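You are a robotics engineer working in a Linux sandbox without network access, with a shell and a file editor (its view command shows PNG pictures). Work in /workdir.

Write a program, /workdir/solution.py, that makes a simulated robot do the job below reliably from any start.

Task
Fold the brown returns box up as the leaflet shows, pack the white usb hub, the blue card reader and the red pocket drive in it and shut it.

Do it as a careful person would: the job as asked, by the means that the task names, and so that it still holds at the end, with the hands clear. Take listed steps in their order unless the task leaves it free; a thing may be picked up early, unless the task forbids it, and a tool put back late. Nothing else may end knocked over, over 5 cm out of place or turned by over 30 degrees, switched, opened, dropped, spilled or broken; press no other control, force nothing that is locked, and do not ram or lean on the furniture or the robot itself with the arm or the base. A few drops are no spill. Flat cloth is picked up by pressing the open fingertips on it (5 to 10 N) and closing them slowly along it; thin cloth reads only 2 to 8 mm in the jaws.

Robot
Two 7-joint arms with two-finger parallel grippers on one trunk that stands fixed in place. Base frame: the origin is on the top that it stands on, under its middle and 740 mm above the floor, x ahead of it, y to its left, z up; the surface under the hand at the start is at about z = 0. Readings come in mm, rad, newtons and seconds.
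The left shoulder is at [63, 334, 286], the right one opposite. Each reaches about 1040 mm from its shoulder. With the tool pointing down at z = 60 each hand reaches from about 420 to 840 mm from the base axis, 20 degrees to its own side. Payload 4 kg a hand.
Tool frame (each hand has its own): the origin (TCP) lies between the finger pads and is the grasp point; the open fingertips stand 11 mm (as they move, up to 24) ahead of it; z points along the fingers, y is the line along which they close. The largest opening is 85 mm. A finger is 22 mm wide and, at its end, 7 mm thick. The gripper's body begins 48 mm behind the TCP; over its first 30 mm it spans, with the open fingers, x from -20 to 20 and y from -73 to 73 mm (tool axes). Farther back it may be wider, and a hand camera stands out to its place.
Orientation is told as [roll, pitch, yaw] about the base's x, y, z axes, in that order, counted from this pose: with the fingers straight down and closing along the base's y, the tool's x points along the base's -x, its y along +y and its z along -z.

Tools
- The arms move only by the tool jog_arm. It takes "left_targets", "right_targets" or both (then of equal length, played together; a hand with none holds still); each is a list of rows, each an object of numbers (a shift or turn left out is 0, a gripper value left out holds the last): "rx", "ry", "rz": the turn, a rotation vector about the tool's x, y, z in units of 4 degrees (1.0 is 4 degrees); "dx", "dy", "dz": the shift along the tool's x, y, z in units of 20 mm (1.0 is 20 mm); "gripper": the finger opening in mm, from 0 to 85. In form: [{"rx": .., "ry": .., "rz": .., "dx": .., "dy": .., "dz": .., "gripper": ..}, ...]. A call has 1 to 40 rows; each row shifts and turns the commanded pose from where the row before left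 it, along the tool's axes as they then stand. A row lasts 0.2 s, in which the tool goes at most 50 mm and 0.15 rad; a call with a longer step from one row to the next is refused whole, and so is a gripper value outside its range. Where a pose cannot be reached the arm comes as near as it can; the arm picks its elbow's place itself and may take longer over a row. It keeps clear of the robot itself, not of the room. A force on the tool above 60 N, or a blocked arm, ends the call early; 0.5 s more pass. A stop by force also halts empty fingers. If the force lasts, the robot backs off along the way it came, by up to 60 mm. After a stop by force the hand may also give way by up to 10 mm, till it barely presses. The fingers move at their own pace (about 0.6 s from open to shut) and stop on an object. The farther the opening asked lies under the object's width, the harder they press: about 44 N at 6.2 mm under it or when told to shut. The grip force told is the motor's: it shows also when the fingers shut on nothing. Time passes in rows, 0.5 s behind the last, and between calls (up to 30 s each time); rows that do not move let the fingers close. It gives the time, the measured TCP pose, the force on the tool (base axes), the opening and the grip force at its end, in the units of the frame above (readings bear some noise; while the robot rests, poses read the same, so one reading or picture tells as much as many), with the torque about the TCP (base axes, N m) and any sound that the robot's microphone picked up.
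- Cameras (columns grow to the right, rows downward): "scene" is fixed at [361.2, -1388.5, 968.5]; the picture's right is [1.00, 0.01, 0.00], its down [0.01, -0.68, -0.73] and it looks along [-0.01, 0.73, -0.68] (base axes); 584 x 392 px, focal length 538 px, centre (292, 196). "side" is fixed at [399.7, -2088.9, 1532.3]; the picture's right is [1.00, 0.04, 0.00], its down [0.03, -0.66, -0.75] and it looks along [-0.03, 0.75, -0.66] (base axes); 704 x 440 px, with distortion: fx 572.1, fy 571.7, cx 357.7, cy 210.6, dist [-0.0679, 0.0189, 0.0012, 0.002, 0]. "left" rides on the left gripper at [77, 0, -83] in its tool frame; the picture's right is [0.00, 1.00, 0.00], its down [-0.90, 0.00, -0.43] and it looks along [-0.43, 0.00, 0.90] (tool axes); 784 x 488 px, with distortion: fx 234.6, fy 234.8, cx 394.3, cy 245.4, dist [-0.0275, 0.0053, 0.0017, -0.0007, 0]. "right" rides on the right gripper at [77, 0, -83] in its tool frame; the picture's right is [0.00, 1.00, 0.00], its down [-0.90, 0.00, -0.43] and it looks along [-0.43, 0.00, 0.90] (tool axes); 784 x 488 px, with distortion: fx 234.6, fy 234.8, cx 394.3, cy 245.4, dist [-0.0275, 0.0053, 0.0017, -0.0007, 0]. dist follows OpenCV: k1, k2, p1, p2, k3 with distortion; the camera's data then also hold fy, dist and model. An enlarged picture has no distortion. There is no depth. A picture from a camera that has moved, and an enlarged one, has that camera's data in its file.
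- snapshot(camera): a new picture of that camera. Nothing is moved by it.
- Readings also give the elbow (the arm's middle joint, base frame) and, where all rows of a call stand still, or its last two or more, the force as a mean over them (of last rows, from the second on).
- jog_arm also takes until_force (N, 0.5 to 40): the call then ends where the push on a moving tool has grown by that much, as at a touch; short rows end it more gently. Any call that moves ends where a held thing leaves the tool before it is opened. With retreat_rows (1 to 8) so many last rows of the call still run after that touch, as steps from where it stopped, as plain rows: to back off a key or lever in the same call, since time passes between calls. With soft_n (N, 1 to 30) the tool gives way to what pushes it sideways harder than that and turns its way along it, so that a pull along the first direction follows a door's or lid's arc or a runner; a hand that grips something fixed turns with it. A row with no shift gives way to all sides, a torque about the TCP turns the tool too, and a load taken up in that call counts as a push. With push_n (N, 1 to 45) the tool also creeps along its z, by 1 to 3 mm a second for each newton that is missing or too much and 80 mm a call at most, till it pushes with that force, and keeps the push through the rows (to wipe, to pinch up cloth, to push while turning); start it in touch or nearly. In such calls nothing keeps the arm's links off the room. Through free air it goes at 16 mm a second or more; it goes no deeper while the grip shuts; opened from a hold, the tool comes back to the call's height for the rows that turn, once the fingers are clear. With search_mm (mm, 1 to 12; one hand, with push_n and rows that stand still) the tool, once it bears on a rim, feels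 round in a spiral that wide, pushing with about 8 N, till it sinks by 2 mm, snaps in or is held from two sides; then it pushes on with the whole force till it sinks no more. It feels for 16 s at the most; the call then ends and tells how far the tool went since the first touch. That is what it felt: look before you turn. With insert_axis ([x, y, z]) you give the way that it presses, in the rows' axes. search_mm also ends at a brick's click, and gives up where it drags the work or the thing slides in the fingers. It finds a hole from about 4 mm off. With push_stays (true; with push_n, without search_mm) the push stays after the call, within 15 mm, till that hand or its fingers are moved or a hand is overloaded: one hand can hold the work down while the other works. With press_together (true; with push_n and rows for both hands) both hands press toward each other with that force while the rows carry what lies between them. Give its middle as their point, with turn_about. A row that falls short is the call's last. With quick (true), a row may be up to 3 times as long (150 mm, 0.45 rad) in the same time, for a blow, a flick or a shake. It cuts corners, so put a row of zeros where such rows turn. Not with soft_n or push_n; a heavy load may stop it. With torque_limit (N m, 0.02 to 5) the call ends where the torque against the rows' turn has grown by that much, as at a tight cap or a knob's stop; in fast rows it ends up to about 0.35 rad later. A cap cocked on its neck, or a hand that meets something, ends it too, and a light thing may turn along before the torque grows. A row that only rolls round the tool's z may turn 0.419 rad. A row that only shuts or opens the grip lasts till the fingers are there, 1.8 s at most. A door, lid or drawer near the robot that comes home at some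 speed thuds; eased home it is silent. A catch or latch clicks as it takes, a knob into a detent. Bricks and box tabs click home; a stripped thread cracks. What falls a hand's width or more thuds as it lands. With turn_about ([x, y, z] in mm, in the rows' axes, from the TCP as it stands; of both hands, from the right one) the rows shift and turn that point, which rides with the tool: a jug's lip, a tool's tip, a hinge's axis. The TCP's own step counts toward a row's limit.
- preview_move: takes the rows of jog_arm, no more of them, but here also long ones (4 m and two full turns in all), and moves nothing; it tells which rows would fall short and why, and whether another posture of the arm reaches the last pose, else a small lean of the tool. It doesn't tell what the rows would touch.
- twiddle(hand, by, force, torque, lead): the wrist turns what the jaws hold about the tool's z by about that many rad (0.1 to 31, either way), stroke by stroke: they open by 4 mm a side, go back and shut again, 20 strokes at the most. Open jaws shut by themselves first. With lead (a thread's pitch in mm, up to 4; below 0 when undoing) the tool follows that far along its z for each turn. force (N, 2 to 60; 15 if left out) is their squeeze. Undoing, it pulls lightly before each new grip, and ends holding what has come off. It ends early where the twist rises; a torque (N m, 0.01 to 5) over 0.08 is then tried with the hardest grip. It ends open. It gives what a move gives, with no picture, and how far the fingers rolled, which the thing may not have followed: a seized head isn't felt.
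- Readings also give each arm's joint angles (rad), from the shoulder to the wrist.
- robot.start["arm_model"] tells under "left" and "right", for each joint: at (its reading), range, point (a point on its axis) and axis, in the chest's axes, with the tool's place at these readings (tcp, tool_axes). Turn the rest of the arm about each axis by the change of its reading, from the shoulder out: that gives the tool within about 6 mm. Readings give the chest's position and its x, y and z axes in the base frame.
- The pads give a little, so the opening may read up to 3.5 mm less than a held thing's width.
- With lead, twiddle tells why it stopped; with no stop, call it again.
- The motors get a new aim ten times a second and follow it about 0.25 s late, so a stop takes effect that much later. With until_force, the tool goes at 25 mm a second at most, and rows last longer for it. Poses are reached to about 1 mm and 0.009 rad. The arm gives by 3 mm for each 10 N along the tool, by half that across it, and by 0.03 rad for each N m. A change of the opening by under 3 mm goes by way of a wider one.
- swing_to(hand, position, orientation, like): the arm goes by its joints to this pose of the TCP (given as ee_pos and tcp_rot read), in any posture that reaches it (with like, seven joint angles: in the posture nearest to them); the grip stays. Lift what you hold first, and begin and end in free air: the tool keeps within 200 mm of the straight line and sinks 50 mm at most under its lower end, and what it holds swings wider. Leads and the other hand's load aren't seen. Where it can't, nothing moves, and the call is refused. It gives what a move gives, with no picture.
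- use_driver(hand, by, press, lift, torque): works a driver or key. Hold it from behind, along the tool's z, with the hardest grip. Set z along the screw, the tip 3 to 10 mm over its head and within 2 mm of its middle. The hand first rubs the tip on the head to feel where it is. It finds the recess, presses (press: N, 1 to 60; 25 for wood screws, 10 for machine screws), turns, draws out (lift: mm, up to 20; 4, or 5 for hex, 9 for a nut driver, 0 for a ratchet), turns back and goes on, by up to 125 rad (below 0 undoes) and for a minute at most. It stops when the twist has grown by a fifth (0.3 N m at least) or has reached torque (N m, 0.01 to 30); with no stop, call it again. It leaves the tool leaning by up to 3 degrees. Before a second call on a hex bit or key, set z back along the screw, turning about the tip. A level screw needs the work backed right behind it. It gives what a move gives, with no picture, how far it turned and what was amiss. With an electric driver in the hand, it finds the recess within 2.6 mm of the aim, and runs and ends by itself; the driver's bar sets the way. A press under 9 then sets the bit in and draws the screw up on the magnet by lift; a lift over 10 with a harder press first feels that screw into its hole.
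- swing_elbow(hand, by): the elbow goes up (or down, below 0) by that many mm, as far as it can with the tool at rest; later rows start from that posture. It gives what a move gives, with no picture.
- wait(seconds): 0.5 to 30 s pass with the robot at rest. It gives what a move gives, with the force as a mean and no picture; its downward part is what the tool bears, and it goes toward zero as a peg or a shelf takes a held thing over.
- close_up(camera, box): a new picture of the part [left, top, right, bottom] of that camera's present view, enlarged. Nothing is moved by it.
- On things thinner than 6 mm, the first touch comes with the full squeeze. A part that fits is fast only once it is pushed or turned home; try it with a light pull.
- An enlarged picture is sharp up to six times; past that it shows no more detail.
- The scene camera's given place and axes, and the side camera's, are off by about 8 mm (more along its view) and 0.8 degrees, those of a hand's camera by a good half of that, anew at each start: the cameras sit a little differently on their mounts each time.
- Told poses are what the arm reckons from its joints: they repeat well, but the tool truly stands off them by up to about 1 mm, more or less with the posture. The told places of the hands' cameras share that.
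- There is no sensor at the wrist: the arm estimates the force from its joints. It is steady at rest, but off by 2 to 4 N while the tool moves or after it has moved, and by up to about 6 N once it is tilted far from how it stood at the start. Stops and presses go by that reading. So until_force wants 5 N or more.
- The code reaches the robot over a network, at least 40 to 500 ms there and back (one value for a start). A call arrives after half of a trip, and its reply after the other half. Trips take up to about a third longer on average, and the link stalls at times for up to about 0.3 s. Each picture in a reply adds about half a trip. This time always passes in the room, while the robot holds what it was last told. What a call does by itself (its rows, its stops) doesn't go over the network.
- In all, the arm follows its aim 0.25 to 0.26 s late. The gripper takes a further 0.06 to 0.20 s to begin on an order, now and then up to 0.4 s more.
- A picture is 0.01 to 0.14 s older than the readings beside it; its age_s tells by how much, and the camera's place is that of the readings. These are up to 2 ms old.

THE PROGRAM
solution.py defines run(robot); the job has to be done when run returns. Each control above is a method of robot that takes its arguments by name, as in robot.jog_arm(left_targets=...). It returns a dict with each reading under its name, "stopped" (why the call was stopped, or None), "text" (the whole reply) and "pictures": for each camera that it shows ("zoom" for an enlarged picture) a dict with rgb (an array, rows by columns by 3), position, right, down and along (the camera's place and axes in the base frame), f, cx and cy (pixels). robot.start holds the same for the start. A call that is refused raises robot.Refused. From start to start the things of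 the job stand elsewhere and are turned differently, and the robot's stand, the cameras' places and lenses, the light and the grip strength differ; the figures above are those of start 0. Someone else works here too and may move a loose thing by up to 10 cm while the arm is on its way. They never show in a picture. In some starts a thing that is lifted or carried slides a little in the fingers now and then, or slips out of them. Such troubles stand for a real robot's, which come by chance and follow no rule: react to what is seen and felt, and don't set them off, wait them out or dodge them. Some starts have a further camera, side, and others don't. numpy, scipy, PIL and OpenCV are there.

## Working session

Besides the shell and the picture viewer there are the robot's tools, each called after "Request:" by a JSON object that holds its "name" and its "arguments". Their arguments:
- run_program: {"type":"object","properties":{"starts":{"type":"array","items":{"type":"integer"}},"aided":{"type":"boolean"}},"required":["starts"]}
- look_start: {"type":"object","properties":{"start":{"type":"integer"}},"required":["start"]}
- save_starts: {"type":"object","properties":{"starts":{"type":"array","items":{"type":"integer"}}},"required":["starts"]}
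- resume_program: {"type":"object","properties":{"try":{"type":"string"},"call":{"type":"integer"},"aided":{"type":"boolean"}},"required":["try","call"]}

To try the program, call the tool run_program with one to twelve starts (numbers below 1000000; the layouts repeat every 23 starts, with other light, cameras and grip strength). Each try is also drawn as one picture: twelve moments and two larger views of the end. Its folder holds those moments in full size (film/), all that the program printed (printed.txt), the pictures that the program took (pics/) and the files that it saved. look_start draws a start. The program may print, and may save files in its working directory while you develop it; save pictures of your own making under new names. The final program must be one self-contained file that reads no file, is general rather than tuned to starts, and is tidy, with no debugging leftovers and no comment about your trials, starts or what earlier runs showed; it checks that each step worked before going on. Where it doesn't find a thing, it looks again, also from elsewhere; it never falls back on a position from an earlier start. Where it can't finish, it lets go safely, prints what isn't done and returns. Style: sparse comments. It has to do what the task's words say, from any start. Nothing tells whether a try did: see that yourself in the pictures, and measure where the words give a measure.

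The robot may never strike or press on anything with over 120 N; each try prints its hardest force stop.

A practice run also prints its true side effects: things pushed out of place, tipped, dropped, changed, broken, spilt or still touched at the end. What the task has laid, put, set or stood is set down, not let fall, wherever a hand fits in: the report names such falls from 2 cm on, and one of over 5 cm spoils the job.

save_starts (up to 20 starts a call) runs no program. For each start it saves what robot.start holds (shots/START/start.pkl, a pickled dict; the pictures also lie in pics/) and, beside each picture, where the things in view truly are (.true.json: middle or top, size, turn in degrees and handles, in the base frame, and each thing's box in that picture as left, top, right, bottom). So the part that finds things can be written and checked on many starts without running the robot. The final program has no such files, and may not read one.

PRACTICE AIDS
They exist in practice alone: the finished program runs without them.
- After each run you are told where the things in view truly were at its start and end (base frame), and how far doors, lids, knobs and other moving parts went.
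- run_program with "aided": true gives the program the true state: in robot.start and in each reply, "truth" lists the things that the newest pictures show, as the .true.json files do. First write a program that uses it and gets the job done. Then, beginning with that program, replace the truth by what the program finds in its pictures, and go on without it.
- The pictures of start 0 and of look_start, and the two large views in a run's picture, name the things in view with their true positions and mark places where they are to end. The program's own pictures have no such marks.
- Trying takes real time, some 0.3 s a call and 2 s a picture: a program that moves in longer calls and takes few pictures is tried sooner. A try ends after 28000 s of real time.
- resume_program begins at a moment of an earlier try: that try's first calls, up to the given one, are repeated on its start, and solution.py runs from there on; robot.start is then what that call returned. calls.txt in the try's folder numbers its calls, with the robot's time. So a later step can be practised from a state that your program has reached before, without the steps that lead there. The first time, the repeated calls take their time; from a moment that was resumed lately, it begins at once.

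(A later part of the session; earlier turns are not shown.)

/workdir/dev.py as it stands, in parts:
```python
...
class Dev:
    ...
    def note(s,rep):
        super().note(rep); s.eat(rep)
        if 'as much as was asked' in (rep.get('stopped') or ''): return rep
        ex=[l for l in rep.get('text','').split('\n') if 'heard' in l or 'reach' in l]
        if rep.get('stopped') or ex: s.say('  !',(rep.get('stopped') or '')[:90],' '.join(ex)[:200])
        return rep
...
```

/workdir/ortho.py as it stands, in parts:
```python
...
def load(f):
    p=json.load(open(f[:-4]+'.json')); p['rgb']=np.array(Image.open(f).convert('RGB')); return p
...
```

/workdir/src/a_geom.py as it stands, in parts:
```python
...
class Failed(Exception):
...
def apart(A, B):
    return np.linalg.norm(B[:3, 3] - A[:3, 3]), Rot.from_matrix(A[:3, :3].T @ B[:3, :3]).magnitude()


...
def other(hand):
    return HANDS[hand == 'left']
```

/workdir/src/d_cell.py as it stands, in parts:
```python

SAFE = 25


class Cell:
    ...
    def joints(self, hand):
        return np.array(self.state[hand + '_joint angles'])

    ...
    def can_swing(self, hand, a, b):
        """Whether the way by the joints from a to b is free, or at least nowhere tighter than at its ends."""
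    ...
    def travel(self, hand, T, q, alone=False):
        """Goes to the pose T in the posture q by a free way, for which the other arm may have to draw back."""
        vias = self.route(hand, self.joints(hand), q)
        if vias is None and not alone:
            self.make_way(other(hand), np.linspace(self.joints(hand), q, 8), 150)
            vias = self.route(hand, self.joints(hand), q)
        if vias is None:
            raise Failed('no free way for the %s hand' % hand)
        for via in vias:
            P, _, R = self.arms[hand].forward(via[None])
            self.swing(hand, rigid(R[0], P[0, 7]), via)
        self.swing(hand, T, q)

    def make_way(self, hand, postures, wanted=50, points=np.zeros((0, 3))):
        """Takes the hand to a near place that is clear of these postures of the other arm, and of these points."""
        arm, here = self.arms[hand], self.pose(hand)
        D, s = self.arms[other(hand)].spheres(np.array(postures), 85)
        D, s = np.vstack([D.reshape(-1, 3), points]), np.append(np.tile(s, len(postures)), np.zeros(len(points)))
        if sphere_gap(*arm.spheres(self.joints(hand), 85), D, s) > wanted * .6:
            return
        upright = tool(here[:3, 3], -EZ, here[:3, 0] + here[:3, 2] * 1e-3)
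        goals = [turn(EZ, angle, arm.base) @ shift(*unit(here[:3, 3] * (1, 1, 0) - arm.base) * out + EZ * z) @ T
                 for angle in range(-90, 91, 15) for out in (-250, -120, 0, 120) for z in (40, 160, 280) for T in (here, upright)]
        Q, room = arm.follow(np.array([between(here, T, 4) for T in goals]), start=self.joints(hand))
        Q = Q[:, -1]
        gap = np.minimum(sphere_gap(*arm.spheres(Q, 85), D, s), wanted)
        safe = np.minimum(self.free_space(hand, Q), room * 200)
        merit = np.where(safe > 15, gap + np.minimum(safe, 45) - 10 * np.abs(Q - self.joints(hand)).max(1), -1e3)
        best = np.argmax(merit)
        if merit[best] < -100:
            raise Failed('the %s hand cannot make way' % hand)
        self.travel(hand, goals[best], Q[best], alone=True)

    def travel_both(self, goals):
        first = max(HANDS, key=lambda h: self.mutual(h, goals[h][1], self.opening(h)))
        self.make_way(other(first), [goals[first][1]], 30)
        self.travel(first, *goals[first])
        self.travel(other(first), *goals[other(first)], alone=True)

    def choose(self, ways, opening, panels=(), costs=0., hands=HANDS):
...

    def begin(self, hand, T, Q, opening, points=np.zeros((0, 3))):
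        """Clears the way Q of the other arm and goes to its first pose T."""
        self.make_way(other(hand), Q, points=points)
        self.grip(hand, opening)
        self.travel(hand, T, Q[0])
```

```bash
cd /workdir && cut -c1-200 runs/059_start0/printed.txt | head -60
```

```text
#0 t697 r619 == step 7 rim place (410 -537 37.5)
#0 t697 r619 team 35.0 right 1 [ -3.8 197.8  28.9] [-2.2 -1.3 -9.7]
#4 t709 r629   look true (400 -531 41.0) rim=19 front=41 ear++=85 side+=85 ear+-=86 ear--=86 side-=84 ear-+=85
#11 t720 r645   look true (400 -531 41.0) 
#22 t740 r673     creased r tip [  0.8 -75.2  57.3] F [ 2.2  2.4 27.4] op 0.0 true (400 -531 41.0) inner=9 rim=92 front=91 side+=92 ear+-=102 ear--=102
#25 t751 r690     rolled r tip [  1.9 -44.9  22.2] F [0.5 3.4 4.7] op 0.0 true (400 -531 41.0) inner=50 rim=99 ear+-=92 ear--=92 side-=91
#32 t770 r714   look true (400 -531 41.0) inner=26 rim=58 front=52 side+=86 ear+-=86 ear--=86 side-=86
#32 t770 r714 == step 8 inner place (410 -537 37.5)
#32 t770 r714 team 34.2 right 1 [ -3.8 197.8  28.9] [-2.2 -1.3 -9.7]
#36 t784 r729   look true (400 -531 41.0) 
#42 t793 r742   look true (400 -531 41.0) 
#44 t796 r746     pinch r tip [   0.  -103.5   57.1] F [-0.1  1.  -1.4] op 85.1 true (400 -531 41.0) 
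#46 t800 r752     pinch r tip [  0.4 -48.8  73.1] F [-0.6 -2.1 -0.5] op 85.1 true (400 -531 41.0) front=87 ear+-=89 ear--=90
#48 t802 r757     pinch r tip [  0.4 -66.7  59.8] F [-1.2 -1.1 -0.4] op 40.3 true (400 -531 41.0) rim=55
#50 t809 r769     pinch r tip [  0.4 -70.4  12. ] F [1.  1.3 7.7] op 26.4 true (400 -531 41.0) inner=57 rim=98 front=90 side+=90 side-=90
#52 t813 r778     pinch r tip [  0.1 -79.7  13.7] F [-0.3 -2.4 -2.1] op 9.1 true (401 -532 41.0) inner=109 rim=71 side+=88 back=-2 lid=2
#54 t816 r783     pinched r tip [  0.2 -79.9  13.6] F [ 0.6 -1.6 -1.8] op 9.1 true (401 -532 41.0) 
#61 t827 r797     seated r tip [  0.7 -79.1  56.3] F [-1.4  2.8 15.1] op 0.0 true (401 -532 41.0) inner=98 rim=82 lid=1
#67 t837 r807   look true (401 -531 41.0) back=-0
#67 t837 r807 == step 9 wing+ place (410 -537 37.5)
#67 t837 r807 team 34.7 left 1 [-30.  157.6  29.2] [ 0.   5.  -8.7]
#71 t847 r817   look true (401 -531 41.0) 
#79 t859 r830   look true (401 -531 41.0) 
#84 t868 r840     edge 7.5 7.3 l tip [150.  227.4   0.1] F [11.7  0.5  5.5] op 40.0 true (402 -532 41.0) 
#87 t879 r856     angle 130.3 135 l tip [ 81.2 228.1  24.4] F [3.2 0.4 4.4] op 40.0 true (405 -532 42.0) wing+=130
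#89 t881 r859     angle 144.6 149 l tip [ 75.4 227.9  18.8] F [3.5 0.7 4.6] op 40.0 true (405 -532 42.0) wing+=144
#91 t883 r863     angle 155.6 159.9 l tip [ 72.3 228.2  13.5] F [ 2.2 -0.6  5.7] op 40.0 true (405 -532 42.0) wing+=155
#93 t894 r875     waited l tip [ 72.1 228.2  13. ] F [ 2.1 -1.1  5.5] op 40.0 true (405 -532 42.0) 
#99 t909 r890   look true (406 -532 42.0) wing+=93
#99 t909 r890 == step 10 wing- place (294 -321 -157.5)
#99 t909 r894 slide right 34 34 13.5
#104 t922 r906   look true (406 -532 42.0) 
#107 t926 r909     clasp r tip [ 61.2 -78.2  18.8] F [ 0.5  1.2 -1.2] op 9.6 true (405 -532 42.0) 
#114 t951 r937   look true (294 -321 -157.0) 
#114 t951 r937 team 29.9 right 2 [ 28.8 157.9  29.2] [ 2.5  4.3 -8.7]
#118 t959 r946   look true (294 -321 -157.0) 
#126 t971 r961   look true (295 -319 -157.0) 
#132 t981 r974     edge 9.9 6.5 r tip [-147.   228.8    0.6] F [-10.5   0.    1.1] op 39.7 true (295 -321 -157.0) 
#135 t992 r991     angle 132.9 135 r tip [-78.2 228.4  24.1] F [-2.6 -1.5  4.1] op 40.0 true (296 -323 -158.0) wing-=130
#137 t994 r995     angle 147.5 149 r tip [-72.5 228.4  17.9] F [-1.2 -2.8  3.4] op 40.0 true (296 -323 -158.0) wing-=145
#139 t996 r998     angle 155.6 156.2 r tip [-70.1 228.5  13.8] F [-0.1 -1.9  3.3] op 40.0 true (296 -323 -158.0) wing-=153
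#141 t1007 r1014     waited r tip [-70.  228.6  13.3] F [-0.2 -1.9  2.8] op 39.7 true (296 -323 -158.0) 
#148 t1022 r1029   look true (297 -319 -158.0) wing-=92
#148 t1022 r1029 == step 11 flap place (294 -321 -157.5)
#148 t1022 r1029 team 34.8 right 2 [ -0.  160.9  27.7] [ 0.   7.1 -7.1]
#152 t1031 r1039   look true (297 -319 -158.0) 
#159 t1043 r1054   look true (296 -318 -158.0) 
#164 t1051 r1065     edge 7.5 7.4 r tip [ -0.6 344.9   0.2] F [ 1.  10.9 -0.4] op 40.3 true (296 -318 -158.0) 
#167 t1061 r1080     angle 119.9 120 r tip [  0.4 284.5  26.8] F [0.8 3.7 0.3] op 40.8 true (296 -318 -158.0) flap=118
#169 t1065 r1085     waited r tip [  0.3 284.2  26.6] F [0.7 3.2 0.2] op 40.8 true (296 -318 -158.0) 
#176 t1081 r1102   look true (295 -315 -158.0) flap=67
#176 t1081 r1102 == step 12 back place (294 -321 -157.5)
#176 t1081 r1103 team 32.7 right 5 [  6.  -78.2  41.1] [ 4.2  0.  -9.1]
#181 t1096 r1116   look true (295 -315 -158.0) 
#186 t1102 r1122     clasp l tip [ 16.2 -78.6  19.1] F [-0.8  0.5  2.8] op 9.6 true (295 -315 -158.0) 
#188 t1102 r1126   look true (295 -315 -158.0) 
#194 t1114 r1141     edge 7.9 4.7 r tip [ 47.4 299.1  -0.2] F [1.  8.  1.4] op 40.3 true (295 -312 -158.0) flap=95
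#198 t1132 r1175     up r tip [ 45.1  23.  174.1] F [ 0.   0.9 -0.3] op 40.0 true (295 -315 -158.0) lid=29 flap=68
#206 t1163 r1204   look true (295 -314 -158.0) back=44 lid=13
#206 t1163 r1204 == step 13 lid place (294 -321 -157.5)
```

View /workdir/runs/059_start0/film.png

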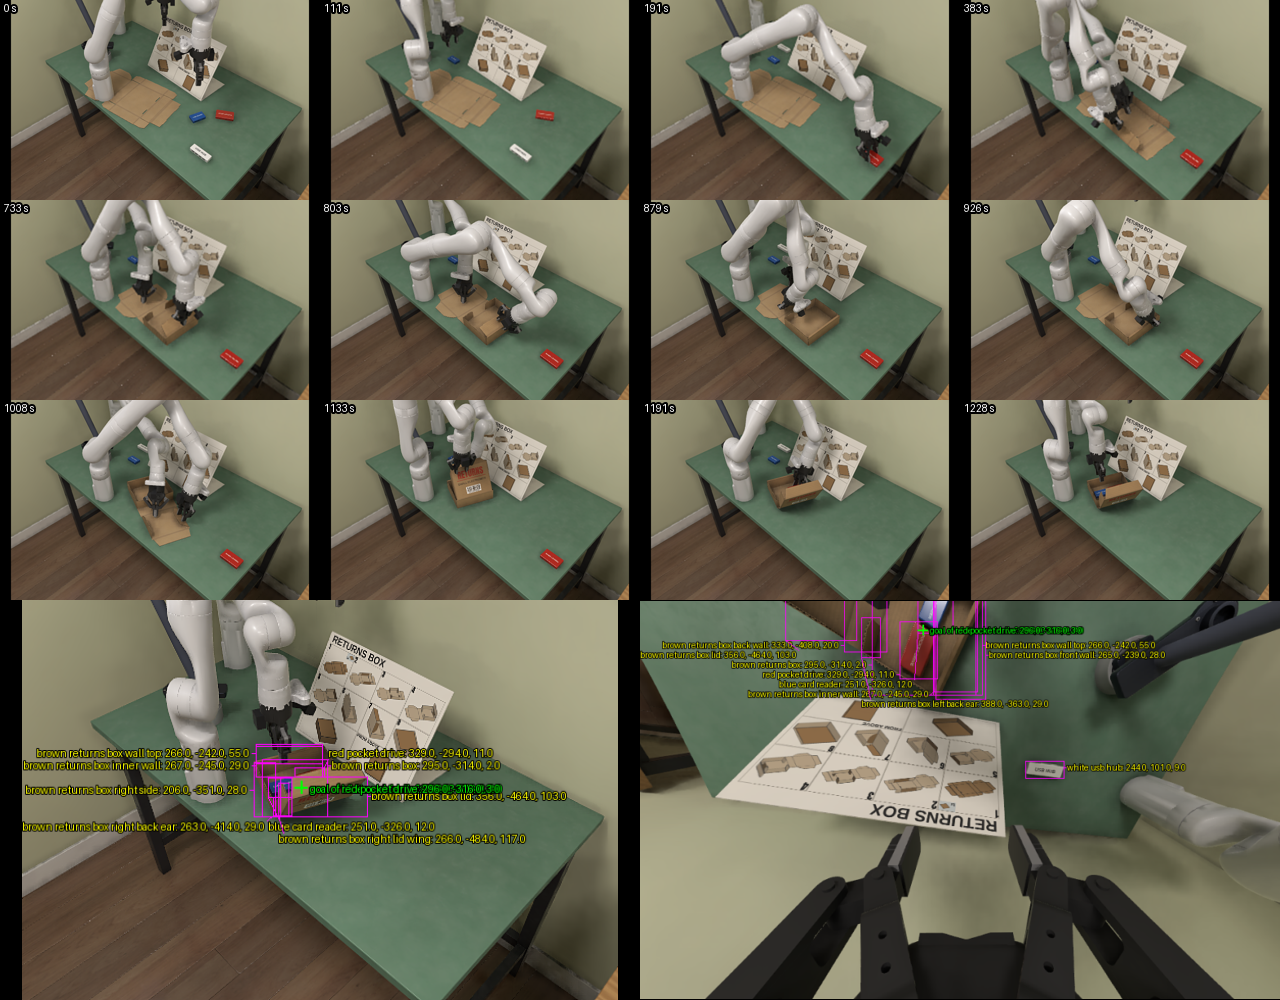

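```bash
cd /workdir && grep -l -i "click" runs/*/printed.txt; grep -i -n "heard\|click" runs/05[0-9]*/printed.txt | head; tail -12 runs/047_start22/calls.txt; head -12 runs/049_start22/printed.txt | cut -c1-220; python3 - <<'E'
import pickle
for r in ('059_start0',):
    am,s=pickle.load(open(f'/workdir/runs/{r}/shots.pkl','rb'))
    for q in s[5:12]: print(q['n'],q['why'],[(k,q['truth'][k]['now']) for k in ('front wall','wall top','inner wall','left side','right side')])
    print(s[-1]['truth']['brown returns box']); print(s[-1]['state'])
import glob
for f in sorted(glob.glob('/workdir/runs/059_start0/state_*')): print(f[-14:],pickle.load(open(f,'rb'))[2]['clicks'])
E
```

```text
runs/047_start22/printed.txt
276 598.5 s jog_arm
277 599.8 s jog_arm
278 600.0 s snapshot
279 601.6 s jog_arm
280 602.0 s snapshot
281 604.9 s wait
282 605.2 s snapshot
283 607.4 s jog_arm
284 607.6 s snapshot
285 609.5 s jog_arm
286 609.7 s snapshot
287 611.3 s jog_arm
#1 t611  box [441.0, -508.0, 2.0] 35.0 1 rim=80 inner=99 front=90 lid=2 side+=90 side-=90 back=-2 ear++=85
carry right 16.07767457474507
grip 9.6
#11 t642 carried box [296.0, -340.0, 46.0] -120.0 0 ear-+=84
#15 t647 set box [296.0, -340.0, 2.0] -120.0 0 
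team 40 right 2 hold [-61.2 217.9  29.2] [ 2.5  4.3 -8.7]
#24 t675 held l tip [-56.  227.    8.3] lag [0. 0. 0.] F [-4.1 -9.7 29.8] op 0.0
#25 t675  box [296.0, -340.0, 2.0] -120.0 0 
#30 t692 135 r tip [ 81.  229.8  23.7] lag [0.5 0.8 0.9] F [ 3.4 -1.1  4.4] op 40.3
angle 133.4 135
#30 t692  r tip [ 81.  229.8  23.7] lag [0.5 0.8 0.9] F [ 3.4 -1.1  4.4] op 40.3
#31 t692  box [297.0, -341.0, 2.0] -120.0 0 wing+=133
35 ['dev_run', 'work', 'make', 'glance'] [('front wall', 52.2), ('wall top', 57.9), ('inner wall', 26.2), ('left side', 85.8), ('right side', 86.1)]
36 ['dev_run', 'work', 'make', 'glance'] [('front wall', 52.2), ('wall top', 57.9), ('inner wall', 26.2), ('left side', 85.8), ('right side', 86.1)]
41 ['dev_run', 'work', 'make', 'glance'] [('front wall', 52.1), ('wall top', 57.9), ('inner wall', 26.2), ('left side', 85.8), ('right side', 86.1)]
42 ['dev_run', 'work', 'make', 'glance'] [('front wall', 52.1), ('wall top', 57.9), ('inner wall', 26.2), ('left side', 85.8), ('right side', 86.1)]
67 ['run', 'dev_run', 'work', 'overlook'] [('front wall', 89.5), ('wall top', 81.7), ('inner wall', 97.5), ('left side', 88.8), ('right side', 88.8)]
70 ['dev_run', 'work', 'make', 'glance'] [('front wall', 89.5), ('wall top', 81.7), ('inner wall', 97.5), ('left side', 88.8), ('right side', 88.8)]
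71 ['dev_run', 'work', 'make', 'glance'] [('front wall', 89.5), ('wall top', 81.7), ('inner wall', 97.5), ('left side', 88.8), ('right side', 88.8)]
{'name': 'brown returns box', 'centre': [295.0, -314.0, 2.0], 'size': [193.0, 163.0, 3.0], 'yaw': -158.0, 'tilt': 0, 'foot_top_z': [0.0, 3.0]}
{'left_ee_pos': [251.2, -325.9, 136.4], 'left_tcp_rot': [0.0, 0.0, -2.763], 'left_ft_force': [-0.3, -1.2, 2.1], 'left_ft_torque': [0.24, -0.04, 0.18], 'left_opening': 51.5, 'left_finger_force': 0.0, 'left_joint angles': [1.365, 1.082, 0.302, 0.62, -0.267, 1.463, -1.571], 'left_elbow': [142.0, -33.1, 481.9], 'right_ee_pos': [374.4, -86.5, 418.5], 'right_tcp_rot': [0.002, -0.002, 0.911], 'right_ft_force': [-0.6, 0.3, -0.9], 'right_ft_torque': [-0.13, -0.13, 0.02], 'right_opening': 60.0, 'right_finger_force': 0.0, 'right_joint angles': [1.306, 0.246, 0.895, 1.295, -0.195, 1.688, -2.677], 'right_elbow': [96.0, -227.8, 692.9], 'left_mean force': [2.23, 0.3, 1.7], 'right_mean force': [-0.43, 0.44, -0.97], "right joints allow a turn about the tool's z of": [1.571, -6.283], "left joints allow a turn about the tool's z of": [4.887, -1.571], 'left_still pressing with': 24.3, 'right_still pressing with': 30}
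t0/state_0.pkl 0
/state_148.pkl 2
/state_176.pkl 2
/state_206.pkl 2
0/state_32.pkl 0
0/state_67.pkl 2
0/state_99.pkl 2
```

```bash
cd /workdir && python3 - <<'E'
s=open('src/d_cell.py').read()
def rep(a,b):
    global s
    assert s.count(a)==1,(a,s.count(a))
    s=s.replace(a,b)
rep("np.linspace(self.joints(hand), q, 8), 150)","np.linspace(self.joints(hand), q, 8), 150, alone=True)")
rep("points=np.zeros((0, 3))):\n        \"\"\"Takes the hand to a near","points=NOWHERE, alone=False):\n        \"\"\"Takes the hand to a near")
rep("opening, points=np.zeros((0, 3))):","opening, points=NOWHERE):")
rep("SAFE = 25\n","SAFE = 25\nNOWHERE = np.zeros((0, 3))\n")
rep('''        best = np.argmax(merit)
        if merit[best] < -100:
            raise Failed('the %s hand cannot make way' % hand)
        self.travel(hand, goals[best], Q[best], alone=True)
''','''        order = np.argsort(-merit)
        if merit.max() < -999:
            raise Failed('the %s hand cannot make way' % hand)
        best = next((i for i in order[merit[order] > merit.max() - (60 if alone else 20)]
                     if self.can_swing(hand, self.joints(hand), Q[i])), order[0])
        self.travel(hand, goals[best], Q[best], alone)
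''')
rep("        self.travel(other(first), *goals[other(first)], alone=True)\n","""        self.travel(other(first), *goals[other(first)])
        if apart(self.aim[first], goals[first][0])[0] > 1:
            self.travel(first, *goals[first], alone=True)
""")
open('src/d_cell.py','w').write(s)
s=open('dev.py').read()
rep("        if 'as much as was asked' in (rep.get('stopped') or ''): return rep\n","        if 'as much as was asked' in (rep.get('stopped') or '') and 'heard' not in rep['text']: return rep\n")
open('dev.py','w').write(s)
E
./m truth peek
```

```text
(no output)
```

Request:
{"name": "run_program", "arguments": {"starts": [1,4,12,9], "aided": true}}

```text
start 1: the program crashed; ended at 53 s after 17 calls; force stops 0; side effects: none; picture: runs/060_start1/film.png
truly, at the start (base frame, mm): brown returns box middle [147.0, 180.0, 2.0], turned 6.0 degrees; white usb hub middle [220.0, -244.0, 9.0], turned 34.0 degrees; brown returns box inside top [147.0, 181.0, 3.0], turned 6.0 degrees; blue card reader middle [8.0, -226.0, 9.0], turned 8.0 degrees; red pocket drive middle [169.0, -126.0, 8.0], turned 103.0 degrees; box leaflet middle [498.0, 158.0, 133.0], turned -84.0 degrees; brown returns box right front ear middle [280.0, 85.0, 2.0], turned to -0.0 degrees (shut 90.0, open 0.0)
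truly, at the end (base frame, mm): brown returns box middle [147.0, 180.0, 2.0], turned 6.0 degrees; white usb hub middle [220.0, -244.0, 9.0], turned 34.0 degrees; brown returns box inside top [147.0, 181.0, 3.0], turned 6.0 degrees; blue card reader middle [8.0, -226.0, 9.0], turned 8.0 degrees; red pocket drive middle [169.0, -126.0, 8.0], turned 103.0 degrees; brown returns box back wall middle [136.0, 287.0, 2.0], turned to -0.0 degrees (shut 90.0, open 0.0); brown returns box right side middle [269.0, 192.0, 2.0], turned to 0.0 degrees (shut 90.0, open 0.0); brown returns box right back ear middle [258.0, 299.0, 2.0], turned to 0.0 degrees (shut 90.0, open 0.0); brown returns box front wall middle [158.0, 72.0, 2.0], turned to -0.0 degrees (shut 90.0, open 0.0); brown returns box left side middle [24.0, 167.0, 2.0], turned to 0.0 degrees (shut 90.0, open 0.0); brown returns box lid middle [125.0, 390.0, 2.0], turned to 0.0 degrees (shut 90.0, open 0.0); brown returns box left back ear middle [13.0, 274.0, 2.0], turned to 0.0 degrees (shut 90.0, open 0.0); brown returns box right front ear middle [280.0, 85.0, 2.0], turned to -0.0 degrees (shut 90.0, open 0.0); brown returns box right lid wing middle [236.0, 405.0, 2.0], turned to 0.0 degrees (shut 90.0, open 0.0); brown returns box wall top middle [161.0, 42.0, 2.0], turned to -0.0 degrees (shut 90.0, open 0.0); brown returns box inner wall middle [164.0, 13.0, 2.0], turned to -0.0 degrees (shut 90.0, open 0.0)
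truly, parts that move: brown returns box right front ear turns from 90 (shut) to 0 (open) degrees: -0 at the start, -0 to -0 on the way, -0 at the end; brown returns box right side turns from 90 (shut) to 0 (open) degrees: 0 at the start, 0 to 0 on the way, 0 at the end; brown returns box right back ear turns from 90 (shut) to 0 (open) degrees: 0 at the start, 0 to 0 on the way, 0 at the end; brown returns box back wall turns from 90 (shut) to 0 (open) degrees: -0 at the start, -0 to -0 on the way, -0 at the end; brown returns box front wall turns from 90 (shut) to 0 (open) degrees: -0 at the start, -0 to -0 on the way, -0 at the end; brown returns box wall top turns from 90 (shut) to 0 (open) degrees: -0 at the start, -0 to -0 on the way, -0 at the end; brown returns box right lid wing turns from 90 (shut) to 0 (open) degrees: 0 at the start, 0 to 0 on the way, 0 at the end; brown returns box lid turns from 90 (shut) to 0 (open) degrees: 0 at the start, 0 to 0 on the way, 0 at the end
   !  right hand out of reach, approached as far as the arm can: row 13 (row 13: the arm would meet the other arm; short by 7.0 mm and 0.105 rad)
Traceback (most recent call last):
  File "solution.py", line 389, in swing
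    reply = self.note(self.robot.swing_to(hand=hand, position=T[:3, 3].tolist(), orientation=turned.tolist(),
                      ~~~~~~~~~~~~~~~~~~~^^^^^^^^^^^^^^^^^^^^^^^^^^^^^^^^^^^^^^^^^^^^^^^^^^^^^^^^^^^^^^^^^^^^
Refused: it found no way there; nothing moved

During handling of the above exception, another exception occurred:

Traceback (most recent call last):
  File "solution.py", line 1453, in run
    def run(robot): dev_run(robot,X)
                    ~~~~~~~^^^^^^^^^
  File "solution.py", line 1445, in dev_run
    x.survey(); x.say('surveyed'); places=x.plan(steps); x.say('plan',*[xyy(p) for p,q in zip(places,[None]+places) if p is not q])
    ~~~~~~~~^^
  File "solution.py", line 1108, in survey
    if self.hover_over_box(hands=[hand], azimuths=range(middle - 30, middle + 31, 30)):
       ~~~~~~~~~~~~~~~~~~~^^^^^^^^^^^^^^^^^^^^^^^^^^^^^^^^^^^^^^^^^^^^^^^^^^^^^^^^^^^^
  File "solution.py", line 1099, in hover_over_box
    return self.hover(self.box @ shift(0, (low[1] + high[1]) / 4), height, apply(self.box, points), **options)
           ~~~~~~~~~~^^^^^^^^^^^^^^^^^^^^^^^^^^^^^^^^^^^^^^^^^^^^^^^^^^^^^^^^^^^^^^^^^^^^^^^^^^^^^^^^^^^^^^^^^
  File "solution.py", line 1091, in hover
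    self.travel(hand, ways[i][0], Q[0])
    ~~~~~~~~~~~^^^^^^^^^^^^^^^^^^^^^^^^
  File "solution.py", line 483, in travel
    self.swing(hand, T, q)
    ~~~~~~~~~~^^^^^^^^^^^^
  File "solution.py", line 393, in swing
    return self.move(hand, [rigid(r, p) for r, p in zip(R, P[:, 7])] + [T])
           ~~~~~~~~~^^^^^^^^^^^^^^^^^^^^^^^^^^^^^^^^^^^^^^^^^^^^^^^^^^^^^^^
  File "solution.py", line 361, in move
    raise Failed('the %s hand was stopped: %s' % (hand, stopped[:80]))
<run_path>.Failed: the right hand was stopped: out of reach

start 4: the program ran to its end; ended at 2716 s after 1089 calls; force stops 0; side effects: none; picture: runs/060_start4/film.png
truly, at the start (base frame, mm): brown returns box middle [146.0, 151.0, 2.0], turned -6.0 degrees; white usb hub middle [68.0, -182.0, 9.0], turned -55.0 degrees; blue card reader middle [336.0, -11.0, 9.0], turned -28.0 degrees; red pocket drive middle [178.0, -183.0, 8.0], turned -140.0 degrees; box leaflet middle [410.0, 271.0, 133.0], turned -88.0 degrees; brown returns box right lid wing middle [281.0, 352.0, 2.0], turned to 0.0 degrees (shut 90.0, open 0.0); brown returns box right back ear middle [280.0, 244.0, 2.0], turned to 0.0 degrees (shut 90.0, open 0.0); brown returns box right front ear middle [256.0, 31.0, 2.0], turned to -0.0 degrees (shut 90.0, open 0.0); brown returns box right side middle [268.0, 138.0, 2.0], turned to 0.0 degrees (shut 90.0, open 0.0); brown returns box inner wall middle [127.0, -15.0, 2.0], turned to -0.0 degrees (shut 90.0, open 0.0)
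truly, at the end (base frame, mm): brown returns box middle [146.0, 151.0, 2.0], turned -6.0 degrees; white usb hub middle [461.0, 1.0, 9.0], turned 90.0 degrees; brown returns box inside top [146.0, 153.0, 3.0], turned -6.0 degrees; blue card reader middle [361.0, 25.0, 9.0], turned -90.0 degrees; red pocket drive middle [561.0, -1.0, 8.0], turned 90.0 degrees; brown returns box left side middle [23.0, 165.0, 2.0], turned to 0.0 degrees (shut 90.0, open 0.0); brown returns box left back ear middle [36.0, 272.0, 2.0], turned to 0.0 degrees (shut 90.0, open 0.0); brown returns box back wall middle [158.0, 259.0, 2.0], turned to -0.0 degrees (shut 90.0, open 0.0); box leaflet middle [410.0, 274.0, 133.0], turned -88.0 degrees; brown returns box left front ear middle [12.0, 58.0, 2.0], turned to -0.0 degrees (shut 90.0, open 0.0); brown returns box front wall middle [134.0, 44.0, 2.0], turned to -0.0 degrees (shut 90.0, open 0.0); brown returns box lid middle [169.0, 361.0, 2.0], turned to 0.0 degrees (shut 90.0, open 0.0); brown returns box right lid wing middle [281.0, 352.0, 2.0], turned to 0.0 degrees (shut 90.0, open 0.0); brown returns box right back ear middle [280.0, 244.0, 2.0], turned to 0.0 degrees (shut 90.0, open 0.0); brown returns box wall top middle [131.0, 14.0, 2.0], turned to -0.0 degrees (shut 90.0, open 0.0); brown returns box left lid wing middle [58.0, 377.0, 2.0], turned to 0.0 degrees (shut 90.0, open 0.0)
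truly, parts that move: brown returns box right lid wing turns from 90 (shut) to 0 (open) degrees: 0 at the start, 0 to 0 on the way, 0 at the end; brown returns box right back ear turns from 90 (shut) to 0 (open) degrees: 0 at the start, 0 to 0 on the way, 0 at the end; brown returns box right front ear turns from 90 (shut) to 0 (open) degrees: -0 at the start, -0 to -0 on the way, -0 at the end; brown returns box right side turns from 90 (shut) to 0 (open) degrees: 0 at the start, 0 to 0 on the way, 0 at the end; brown returns box inner wall turns from 90 (shut) to 0 (open) degrees: -0 at the start, -0 to -0 on the way, -0 at the end; brown returns box back wall turns from 90 (shut) to 0 (open) degrees: -0 at the start, -0 to -0 on the way, -0 at the end; brown returns box front wall turns from 90 (shut) to 0 (open) degrees: -0 at the start, -0 to -0 on the way, -0 at the end; brown returns box wall top turns from 90 (shut) to 0 (open) degrees: -0 at the start, -0 to -0 on the way, -0 at the end
.  1.6 2.4] op 42.0 true (146 151 -6.0) 
#978 t2449 r3241     down r tip [ 227.3 -101.8    6.3] F [1.2 2.6 2.2] op 42.0 true (146 151 -6.0) 
#981 t2453 r3259 transfer blue card reader right [362.  26.] [361.  25.]
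#988 t2475 r3279     clasp r tip [ 228.  -101.2    6.3] F [1.8 1.7 2.2] op 42.0 true (146 151 -6.0) 
#991 t2481 r3287     down r tip [ 226.8 -101.8    6.2] F [ 1.7 -0.   3.1] op 42.0 true (146 151 -6.0) 
#994 t2485 r3306 transfer blue card reader right [361.  25.] [361.  25.]
#1001 t2506 r3326     clasp r tip [ 226.8 -102.     6.1] F [1.9 1.6 2.6] op 42.0 true (146 151 -6.0) 
#1004 t2513 r3334     down r tip [ 227.1 -101.8    6.3] F [2.9 1.7 3.1] op 42.0 true (146 151 -6.0) 
#1007 t2517 r3353 transfer blue card reader right [362.  25.] [361.  25.]
#1014 t2539 r3373     clasp r tip [ 228.2 -101.7    6.2] F [0.1 1.1 2.3] op 42.0 true (146 151 -6.0) 
#1017 t2546 r3380     down r tip [ 227.  -101.9    6. ] F [1.  1.6 1.4] op 42.0 true (146 151 -6.0) 
#1020 t2549 r3398 transfer blue card reader right [362.  25.] [361.  25.]
#1027 t2571 r3413     clasp r tip [ 227.3 -101.5    6.2] F [3.4 2.6 2.2] op 42.0 true (146 151 -6.0) 
#1030 t2577 r3419     down r tip [ 226.9 -101.7    6.3] F [0.6 1.7 2.2] op 42.0 true (146 151 -6.0) 
#1033 t2581 r3437 transfer blue card reader right [361.  25.] [361.  25.]
#1040 t2603 r3453     clasp r tip [ 226.9 -102.1    6.3] F [1.9 2.2 3.4] op 42.0 true (146 151 -6.0) 
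#1043 t2609 r3460     down r tip [ 227.1 -101.5    6.4] F [1.4 2.3 4.3] op 42.0 true (146 151 -6.0) 
#1046 t2613 r3477 transfer blue card reader right [362.  26.] [361.  25.]
#1053 t2634 r3493     clasp r tip [ 227.8 -100.4    6.2] F [2.5 1.3 3.3] op 42.0 true (146 151 -6.0) 
#1056 t2640 r3499     down r tip [ 226.5 -101.6    6.3] F [2.3 2.2 3.1] op 42.0 true (146 151 -6.0) 
#1059 t2644 r3515 transfer blue card reader right [361.  25.] [361.  25.]
#1066 t2665 r3532     clasp r tip [ 226.8 -101.8    6.2] F [1.7 1.5 1.8] op 42.0 true (146 151 -6.0) 
#1069 t2672 r3541     down r tip [ 227.  -101.5    6.1] F [1.6 1.9 3.1] op 42.0 true (146 151 -6.0) 
#1072 t2675 r3559 transfer blue card reader right [362.  25.] [361.  25.]
#1079 t2697 r3576     clasp r tip [ 227.6 -101.6    6.1] F [0.5 2.4 2.5] op 42.0 true (146 151 -6.0) 
#1082 t2703 r3583     down r tip [ 227.  -102.3    6.1] F [1.1 1.9 4.1] op 42.0 true (146 151 -6.0) 
Trouble: the box does not get to its place
#1089 t2715 r3594   look true (146 151 -6.0) 
#1089 t2715 r3594 FAILED the ('side', 1) is not folded

start 12: the program ran to its end; ended at 1341 s after 574 calls; force stops 0; side effects: none; picture: runs/060_start12/film.png
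truly, at the start (base frame, mm): brown returns box middle [231.0, -211.0, 2.0], turned 66.0 degrees; white usb hub middle [399.0, -570.0, 9.0], turned -82.0 degrees; brown returns box inside top [229.0, -210.0, 3.0], turned 66.0 degrees; blue card reader middle [526.0, -535.0, 9.0], turned 47.0 degrees; red pocket drive middle [477.0, -322.0, 8.0], turned -141.0 degrees; box leaflet middle [464.0, -42.0, 133.0], turned -44.0 degrees; brown returns box left front ear middle [279.0, -367.0, 2.0], turned to -0.0 degrees (shut 90.0, open 0.0); brown returns box inner wall middle [384.0, -279.0, 2.0], turned to -0.0 degrees (shut 90.0, open 0.0); brown returns box wall top middle [357.0, -267.0, 2.0], turned to -0.0 degrees (shut 90.0, open 0.0); brown returns box right front ear middle [379.0, -142.0, 2.0], turned to -0.0 degrees (shut 90.0, open 0.0); brown returns box front wall middle [330.0, -255.0, 2.0], turned to -0.0 degrees (shut 90.0, open 0.0); brown returns box right side middle [281.0, -99.0, 2.0], turned to 0.0 degrees (shut 90.0, open 0.0); brown returns box left side middle [180.0, -324.0, 2.0], turned to 0.0 degrees (shut 90.0, open 0.0)
truly, at the end (base frame, mm): brown returns box middle [265.0, -368.0, 2.0], turned 15.0 degrees; white usb hub middle [252.0, -319.0, 12.0], turned 15.0 degrees; brown returns box inside top [265.0, -366.0, 3.0], turned 15.0 degrees; blue card reader middle [311.0, -363.0, 12.0], turned 16.0 degrees; red pocket drive middle [229.0, -387.0, 11.0], turned 12.0 degrees; brown returns box lid middle [263.0, -361.0, 51.0], turned to 94.5 degrees (shut 90.0, open 0.0); brown returns box right lid wing middle [353.0, -339.0, 31.0], turned to 90.7 degrees (shut 90.0, open 0.0); brown returns box right side middle [359.0,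 -343.0, 28.0], turned to 89.7 degrees (shut 90.0, open 0.0); brown returns box wall top middle [285.0, -443.0, 55.0], turned to 81.9 degrees (shut 90.0, open 0.0); brown returns box back wall middle [244.0, -288.0, 28.0], turned to 87.8 degrees (shut 90.0, open 0.0); brown returns box right back ear middle [310.0, -274.0, 28.0], turned to 89.5 degrees (shut 90.0, open 0.0); brown returns box right front ear middle [350.0, -426.0, 28.0], turned to 89.6 degrees (shut 90.0, open 0.0); brown returns box inner wall middle [284.0, -440.0, 29.0], turned to 97.2 degrees (shut 90.0, open 0.0); brown returns box lid flap middle [283.0, -435.0, 26.0], turned to 85.3 degrees (shut 90.0, open 0.0); brown returns box left back ear middle [180.0, -309.0, 28.0], turned to 89.5 degrees (shut 90.0, open 0.0); brown returns box front wall middle [286.0, -447.0, 28.0], turned to 89.5 degrees (shut 90.0, open 0.0)
truly, parts that move: brown returns box left front ear turns from 90 (shut) to 0 (open) degrees: -0 at the start, -27 to 145.2 on the way, 89.6 at the end; brown returns box inner wall turns from 90 (shut) to 0 (open) degrees: -0 at the start, -0 to 108.4 on the way, 97.2 at the end; brown returns box wall top turns from 90 (shut) to 0 (open) degrees: -0 at the start, -0.2 to 98.6 on the way, 81.9 at the end; brown returns box right front ear turns from 90 (shut) to 0 (open) degrees: -0 at the start, -27.5 to 145.4 on the way, 89.6 at the end; brown returns box front wall turns from 90 (shut) to 0 (open) degrees: -0 at the start, -0 to 90.7 on the way, 89.5 at the end; brown returns box right side turns from 90 (shut) to 0 (open) degrees: 0 at the start, 0 to 146.1 on the way, 89.7 at the end; brown returns box left side turns from 90 (shut) to 0 (open) degrees: 0 at the start,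 0 to 145.9 on the way, 88.9 at the end; brown returns box right back ear turns from 90 (shut) to 0 (open) degrees: 0 at the start, -27.5 to 145.9 on the way, 89.5 at the end
 -365 15.0) 
#483 t1133 r1508   look true (265 -366 15.0) 
#488 t1143 r1521     edge 5.5 4.1 l tip [ 46.4 301.1  -0.1] F [-0.5  9.7  6. ] op 40.3 true (265 -367 15.0) flap=95
#492 t1162 r1550     up l tip [ 44.8  22.4 172.5] F [ 0.3  1.2 -1. ] op 40.0 true (265 -366 15.0) lid=30 flap=71
#499 t1187 r1578   look true (265 -366 15.0) back=43 lid=13
#499 t1187 r1578 == step 13 lid place (261 -363 15.0)
#499 t1187 r1578 transfer red pocket drive right [ 772. -394.] [ 228.9 -381.9]
#506 t1199 r1589     clasp r tip [ 482.9 -159.1    7.2] F [-0.4 -0.4  2.7] op 50.0 true (265 -366 15.0) 
#510 t1211 r1602     down r tip [-40.1  -6.6  10.1] F [-1.5 -0.2  2.3] op 50.0 true (265 -366 15.0) 
#513 t1215 r1606 transfer blue card reader right [ 684. -269.] [ 310.  -360.1]
#520 t1228 r1617     clasp r tip [429.4 -14.    6.2] F [ 1.1 -1.1  1.5] op 42.1 true (265 -366 15.0) 
#523 t1237 r1627     down r tip [44.  -5.6  9.2] F [-1.3  1.   1.7] op 42.1 true (265 -366 15.0) 
#526 t1241 r1631 transfer white usb hub right [ 490. -783.] [ 252.1 -317.7]
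#534 t1253 r1643     clasp r tip [ 109.9 -461.6    5.9] F [ 1.1 -0.5  1.1] op 32.0 true (265 -366 15.0) 
#537 t1262 r1657     down r tip [-0.9 50.   8.9] F [-1.5 -0.9  3.1] op 32.0 true (265 -366 15.0) 
#540 t1266 r1662 team 33.2 left 3 [   4.9 -106.    48.6] [-2.9  5.3 -8. ]
#545 t1282 r1678   look true (265 -366 15.0) 
#549 t1288 r1683   look true (265 -366 15.0) 
#551 t1296 r1694     hooked l tip [ 0.4 17.9 81.8] F [ 0.9  1.3 -0.1] op 40.0 true (265 -367 15.0) ear++=90 back=90 lid=67
#553 t1299 r1698     (-112, 80) r tip [  -1.7 -121.5   74.8] F [-1.3 -0.8  0.3] op 0.0 true (265 -367 15.0) 
#555 t1303 r1706     (-60, 74) r tip [ -1.6 -69.2  68.6] F [-2.4 -6.3  1.5] op 0.0 true (265 -368 15.0) flap=116
#557 t1305 r1710     pressed l tip [-0.4 15.8 75.8] F [-0.1  4.   8.6] op 40.3 true (265 -368 15.0) back=89 lid=75 ear-+=90 flap=122
#559 t1308 r1715     (-54, 69) r tip [ -1.6 -64.3  62.5] F [-0.7 -6.8 -2.2] op 0.0 true (265 -368 15.0) lid=79 flap=136
#561 t1310 r1720     (-95, 72) r tip [  -1.9 -103.6   66.5] F [-1.9 -0.5  1.1] op 0.0 true (265 -368 15.0) lid=95 flap=85
#563 t1313 r1725     shut l tip [-0.3 13.9 57.1] F [-1.4  2.4 12. ] op 40.7 true (265 -368 15.0) flap=87
#565 t1316 r1730     shut l tip [-0.2 13.9 57.1] F [-1.2  2.2 11.9] op 40.7 true (265 -368 15.0) 
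#567 t1319 r1736     shut l tip [-0.2 13.9 57.1] F [-1.2  2.2 11.8] op 40.7 true (265 -368 15.0) 
#574 t1340 r1762   look true (265 -368 15.0) 
#574 t1340 r1762 DONE

start 9: the program crashed; ended at 60 s after 17 calls; force stops 0; side effects: none; picture: runs/060_start9/film.png
truly, at the start (base frame, mm): brown returns box middle [91.0, 168.0, 2.0], turned -1.0 degrees; white usb hub middle [32.0, -98.0, 9.0], turned -180.0 degrees; brown returns box inside top [91.0, 170.0, 3.0], turned -1.0 degrees; blue card reader middle [317.0, 6.0, 9.0], turned 72.0 degrees; red pocket drive middle [314.0, -154.0, 8.0], turned -103.0 degrees; box leaflet middle [506.0, 244.0, 133.0], turned -88.0 degrees; brown returns box right lid wing middle [207.0, 381.0, 2.0], turned to 0.0 degrees (shut 90.0, open 0.0); brown returns box right back ear middle [216.0, 274.0, 2.0], turned to 0.0 degrees (shut 90.0, open 0.0); brown returns box right side middle [214.0, 166.0, 2.0], turned to 0.0 degrees (shut 90.0, open 0.0); brown returns box right front ear middle [213.0, 59.0, 2.0], turned to -0.0 degrees (shut 90.0, open 0.0)
truly, at the end (base frame, mm): brown returns box middle [91.0, 168.0, 2.0], turned -1.0 degrees; white usb hub middle [32.0, -98.0, 9.0], turned -180.0 degrees; brown returns box inside top [91.0, 170.0, 3.0], turned -1.0 degrees; blue card reader middle [317.0, 6.0, 9.0], turned 72.0 degrees; red pocket drive middle [314.0, -154.0, 8.0], turned -103.0 degrees; brown returns box back wall middle [93.0, 276.0, 2.0], turned to -0.0 degrees (shut 90.0, open 0.0); brown returns box right back ear middle [216.0, 274.0, 2.0], turned to 0.0 degrees (shut 90.0, open 0.0); brown returns box right side middle [214.0, 166.0, 2.0], turned to 0.0 degrees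 (shut 90.0, open 0.0); brown returns box lid middle [94.0, 379.0, 2.0], turned to 0.0 degrees (shut 90.0, open 0.0); brown returns box left back ear middle [-30.0, 277.0, 2.0], turned to 0.0 degrees (shut 90.0, open 0.0); brown returns box right lid wing middle [207.0, 381.0, 2.0], turned to 0.0 degrees (shut 90.0, open 0.0); brown returns box left side middle [-32.0, 170.0, 2.0], turned to 0.0 degrees (shut 90.0, open 0.0); brown returns box front wall middle [90.0, 60.0, 2.0], turned to -0.0 degrees (shut 90.0, open 0.0); brown returns box right front ear middle [213.0, 59.0, 2.0], turned to -0.0 degrees (shut 90.0, open 0.0); brown returns box wall top middle [89.0, 30.0, 2.0], turned to -0.0 degrees (shut 90.0, open 0.0); brown returns box left lid wing middle [-18.0, 384.0, 2.0], turned to 0.0 degrees (shut 90.0, open 0.0)
truly, parts that move: brown returns box right lid wing turns from 90 (shut) to 0 (open) degrees: 0 at the start, 0 to 0 on the way, 0 at the end; brown returns box right back ear turns from 90 (shut) to 0 (open) degrees: 0 at the start, 0 to 0 on the way, 0 at the end; brown returns box right side turns from 90 (shut) to 0 (open) degrees: 0 at the start, 0 to 0 on the way, 0 at the end; brown returns box right front ear turns from 90 (shut) to 0 (open) degrees: -0 at the start, -0 to -0 on the way, -0 at the end; brown returns box back wall turns from 90 (shut) to 0 (open) degrees: -0 at the start, -0 to -0 on the way, -0 at the end; brown returns box front wall turns from 90 (shut) to 0 (open) degrees: -0 at the start, -0 to -0 on the way, -0 at the end; brown returns box wall top turns from 90 (shut) to 0 (open) degrees: -0 at the start, -0 to -0 on the way, -0 at the end; brown returns box lid turns from 90 (shut) to 0 (open) degrees: 0 at the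 start, 0 to 0 on the way, 0 at the end
Traceback (most recent call last):
  File "solution.py", line 1453, in run
    def run(robot): dev_run(robot,X)
                    ~~~~~~~^^^^^^^^^
  File "solution.py", line 1445, in dev_run
    x.survey(); x.say('surveyed'); places=x.plan(steps); x.say('plan',*[xyy(p) for p,q in zip(places,[None]+places) if p is not q])
    ~~~~~~~~^^
  File "solution.py", line 1108, in survey
    if self.hover_over_box(hands=[hand], azimuths=range(middle - 30, middle + 31, 30)):
       ~~~~~~~~~~~~~~~~~~~^^^^^^^^^^^^^^^^^^^^^^^^^^^^^^^^^^^^^^^^^^^^^^^^^^^^^^^^^^^^
  File "solution.py", line 1099, in hover_over_box
    return self.hover(self.box @ shift(0, (low[1] + high[1]) / 4), height, apply(self.box, points), **options)
           ~~~~~~~~~~^^^^^^^^^^^^^^^^^^^^^^^^^^^^^^^^^^^^^^^^^^^^^^^^^^^^^^^^^^^^^^^^^^^^^^^^^^^^^^^^^^^^^^^^^
  File "solution.py", line 1090, in hover
    self.make_way(other(hand), Q, points=cone)
    ~~~~~~~~~~~~~^^^^^^^^^^^^^^^^^^^^^^^^^^^^^
  File "solution.py", line 502, in make_way
    raise Failed('the %s hand cannot make way' % hand)
<run_path>.Failed: the left hand cannot make way
```

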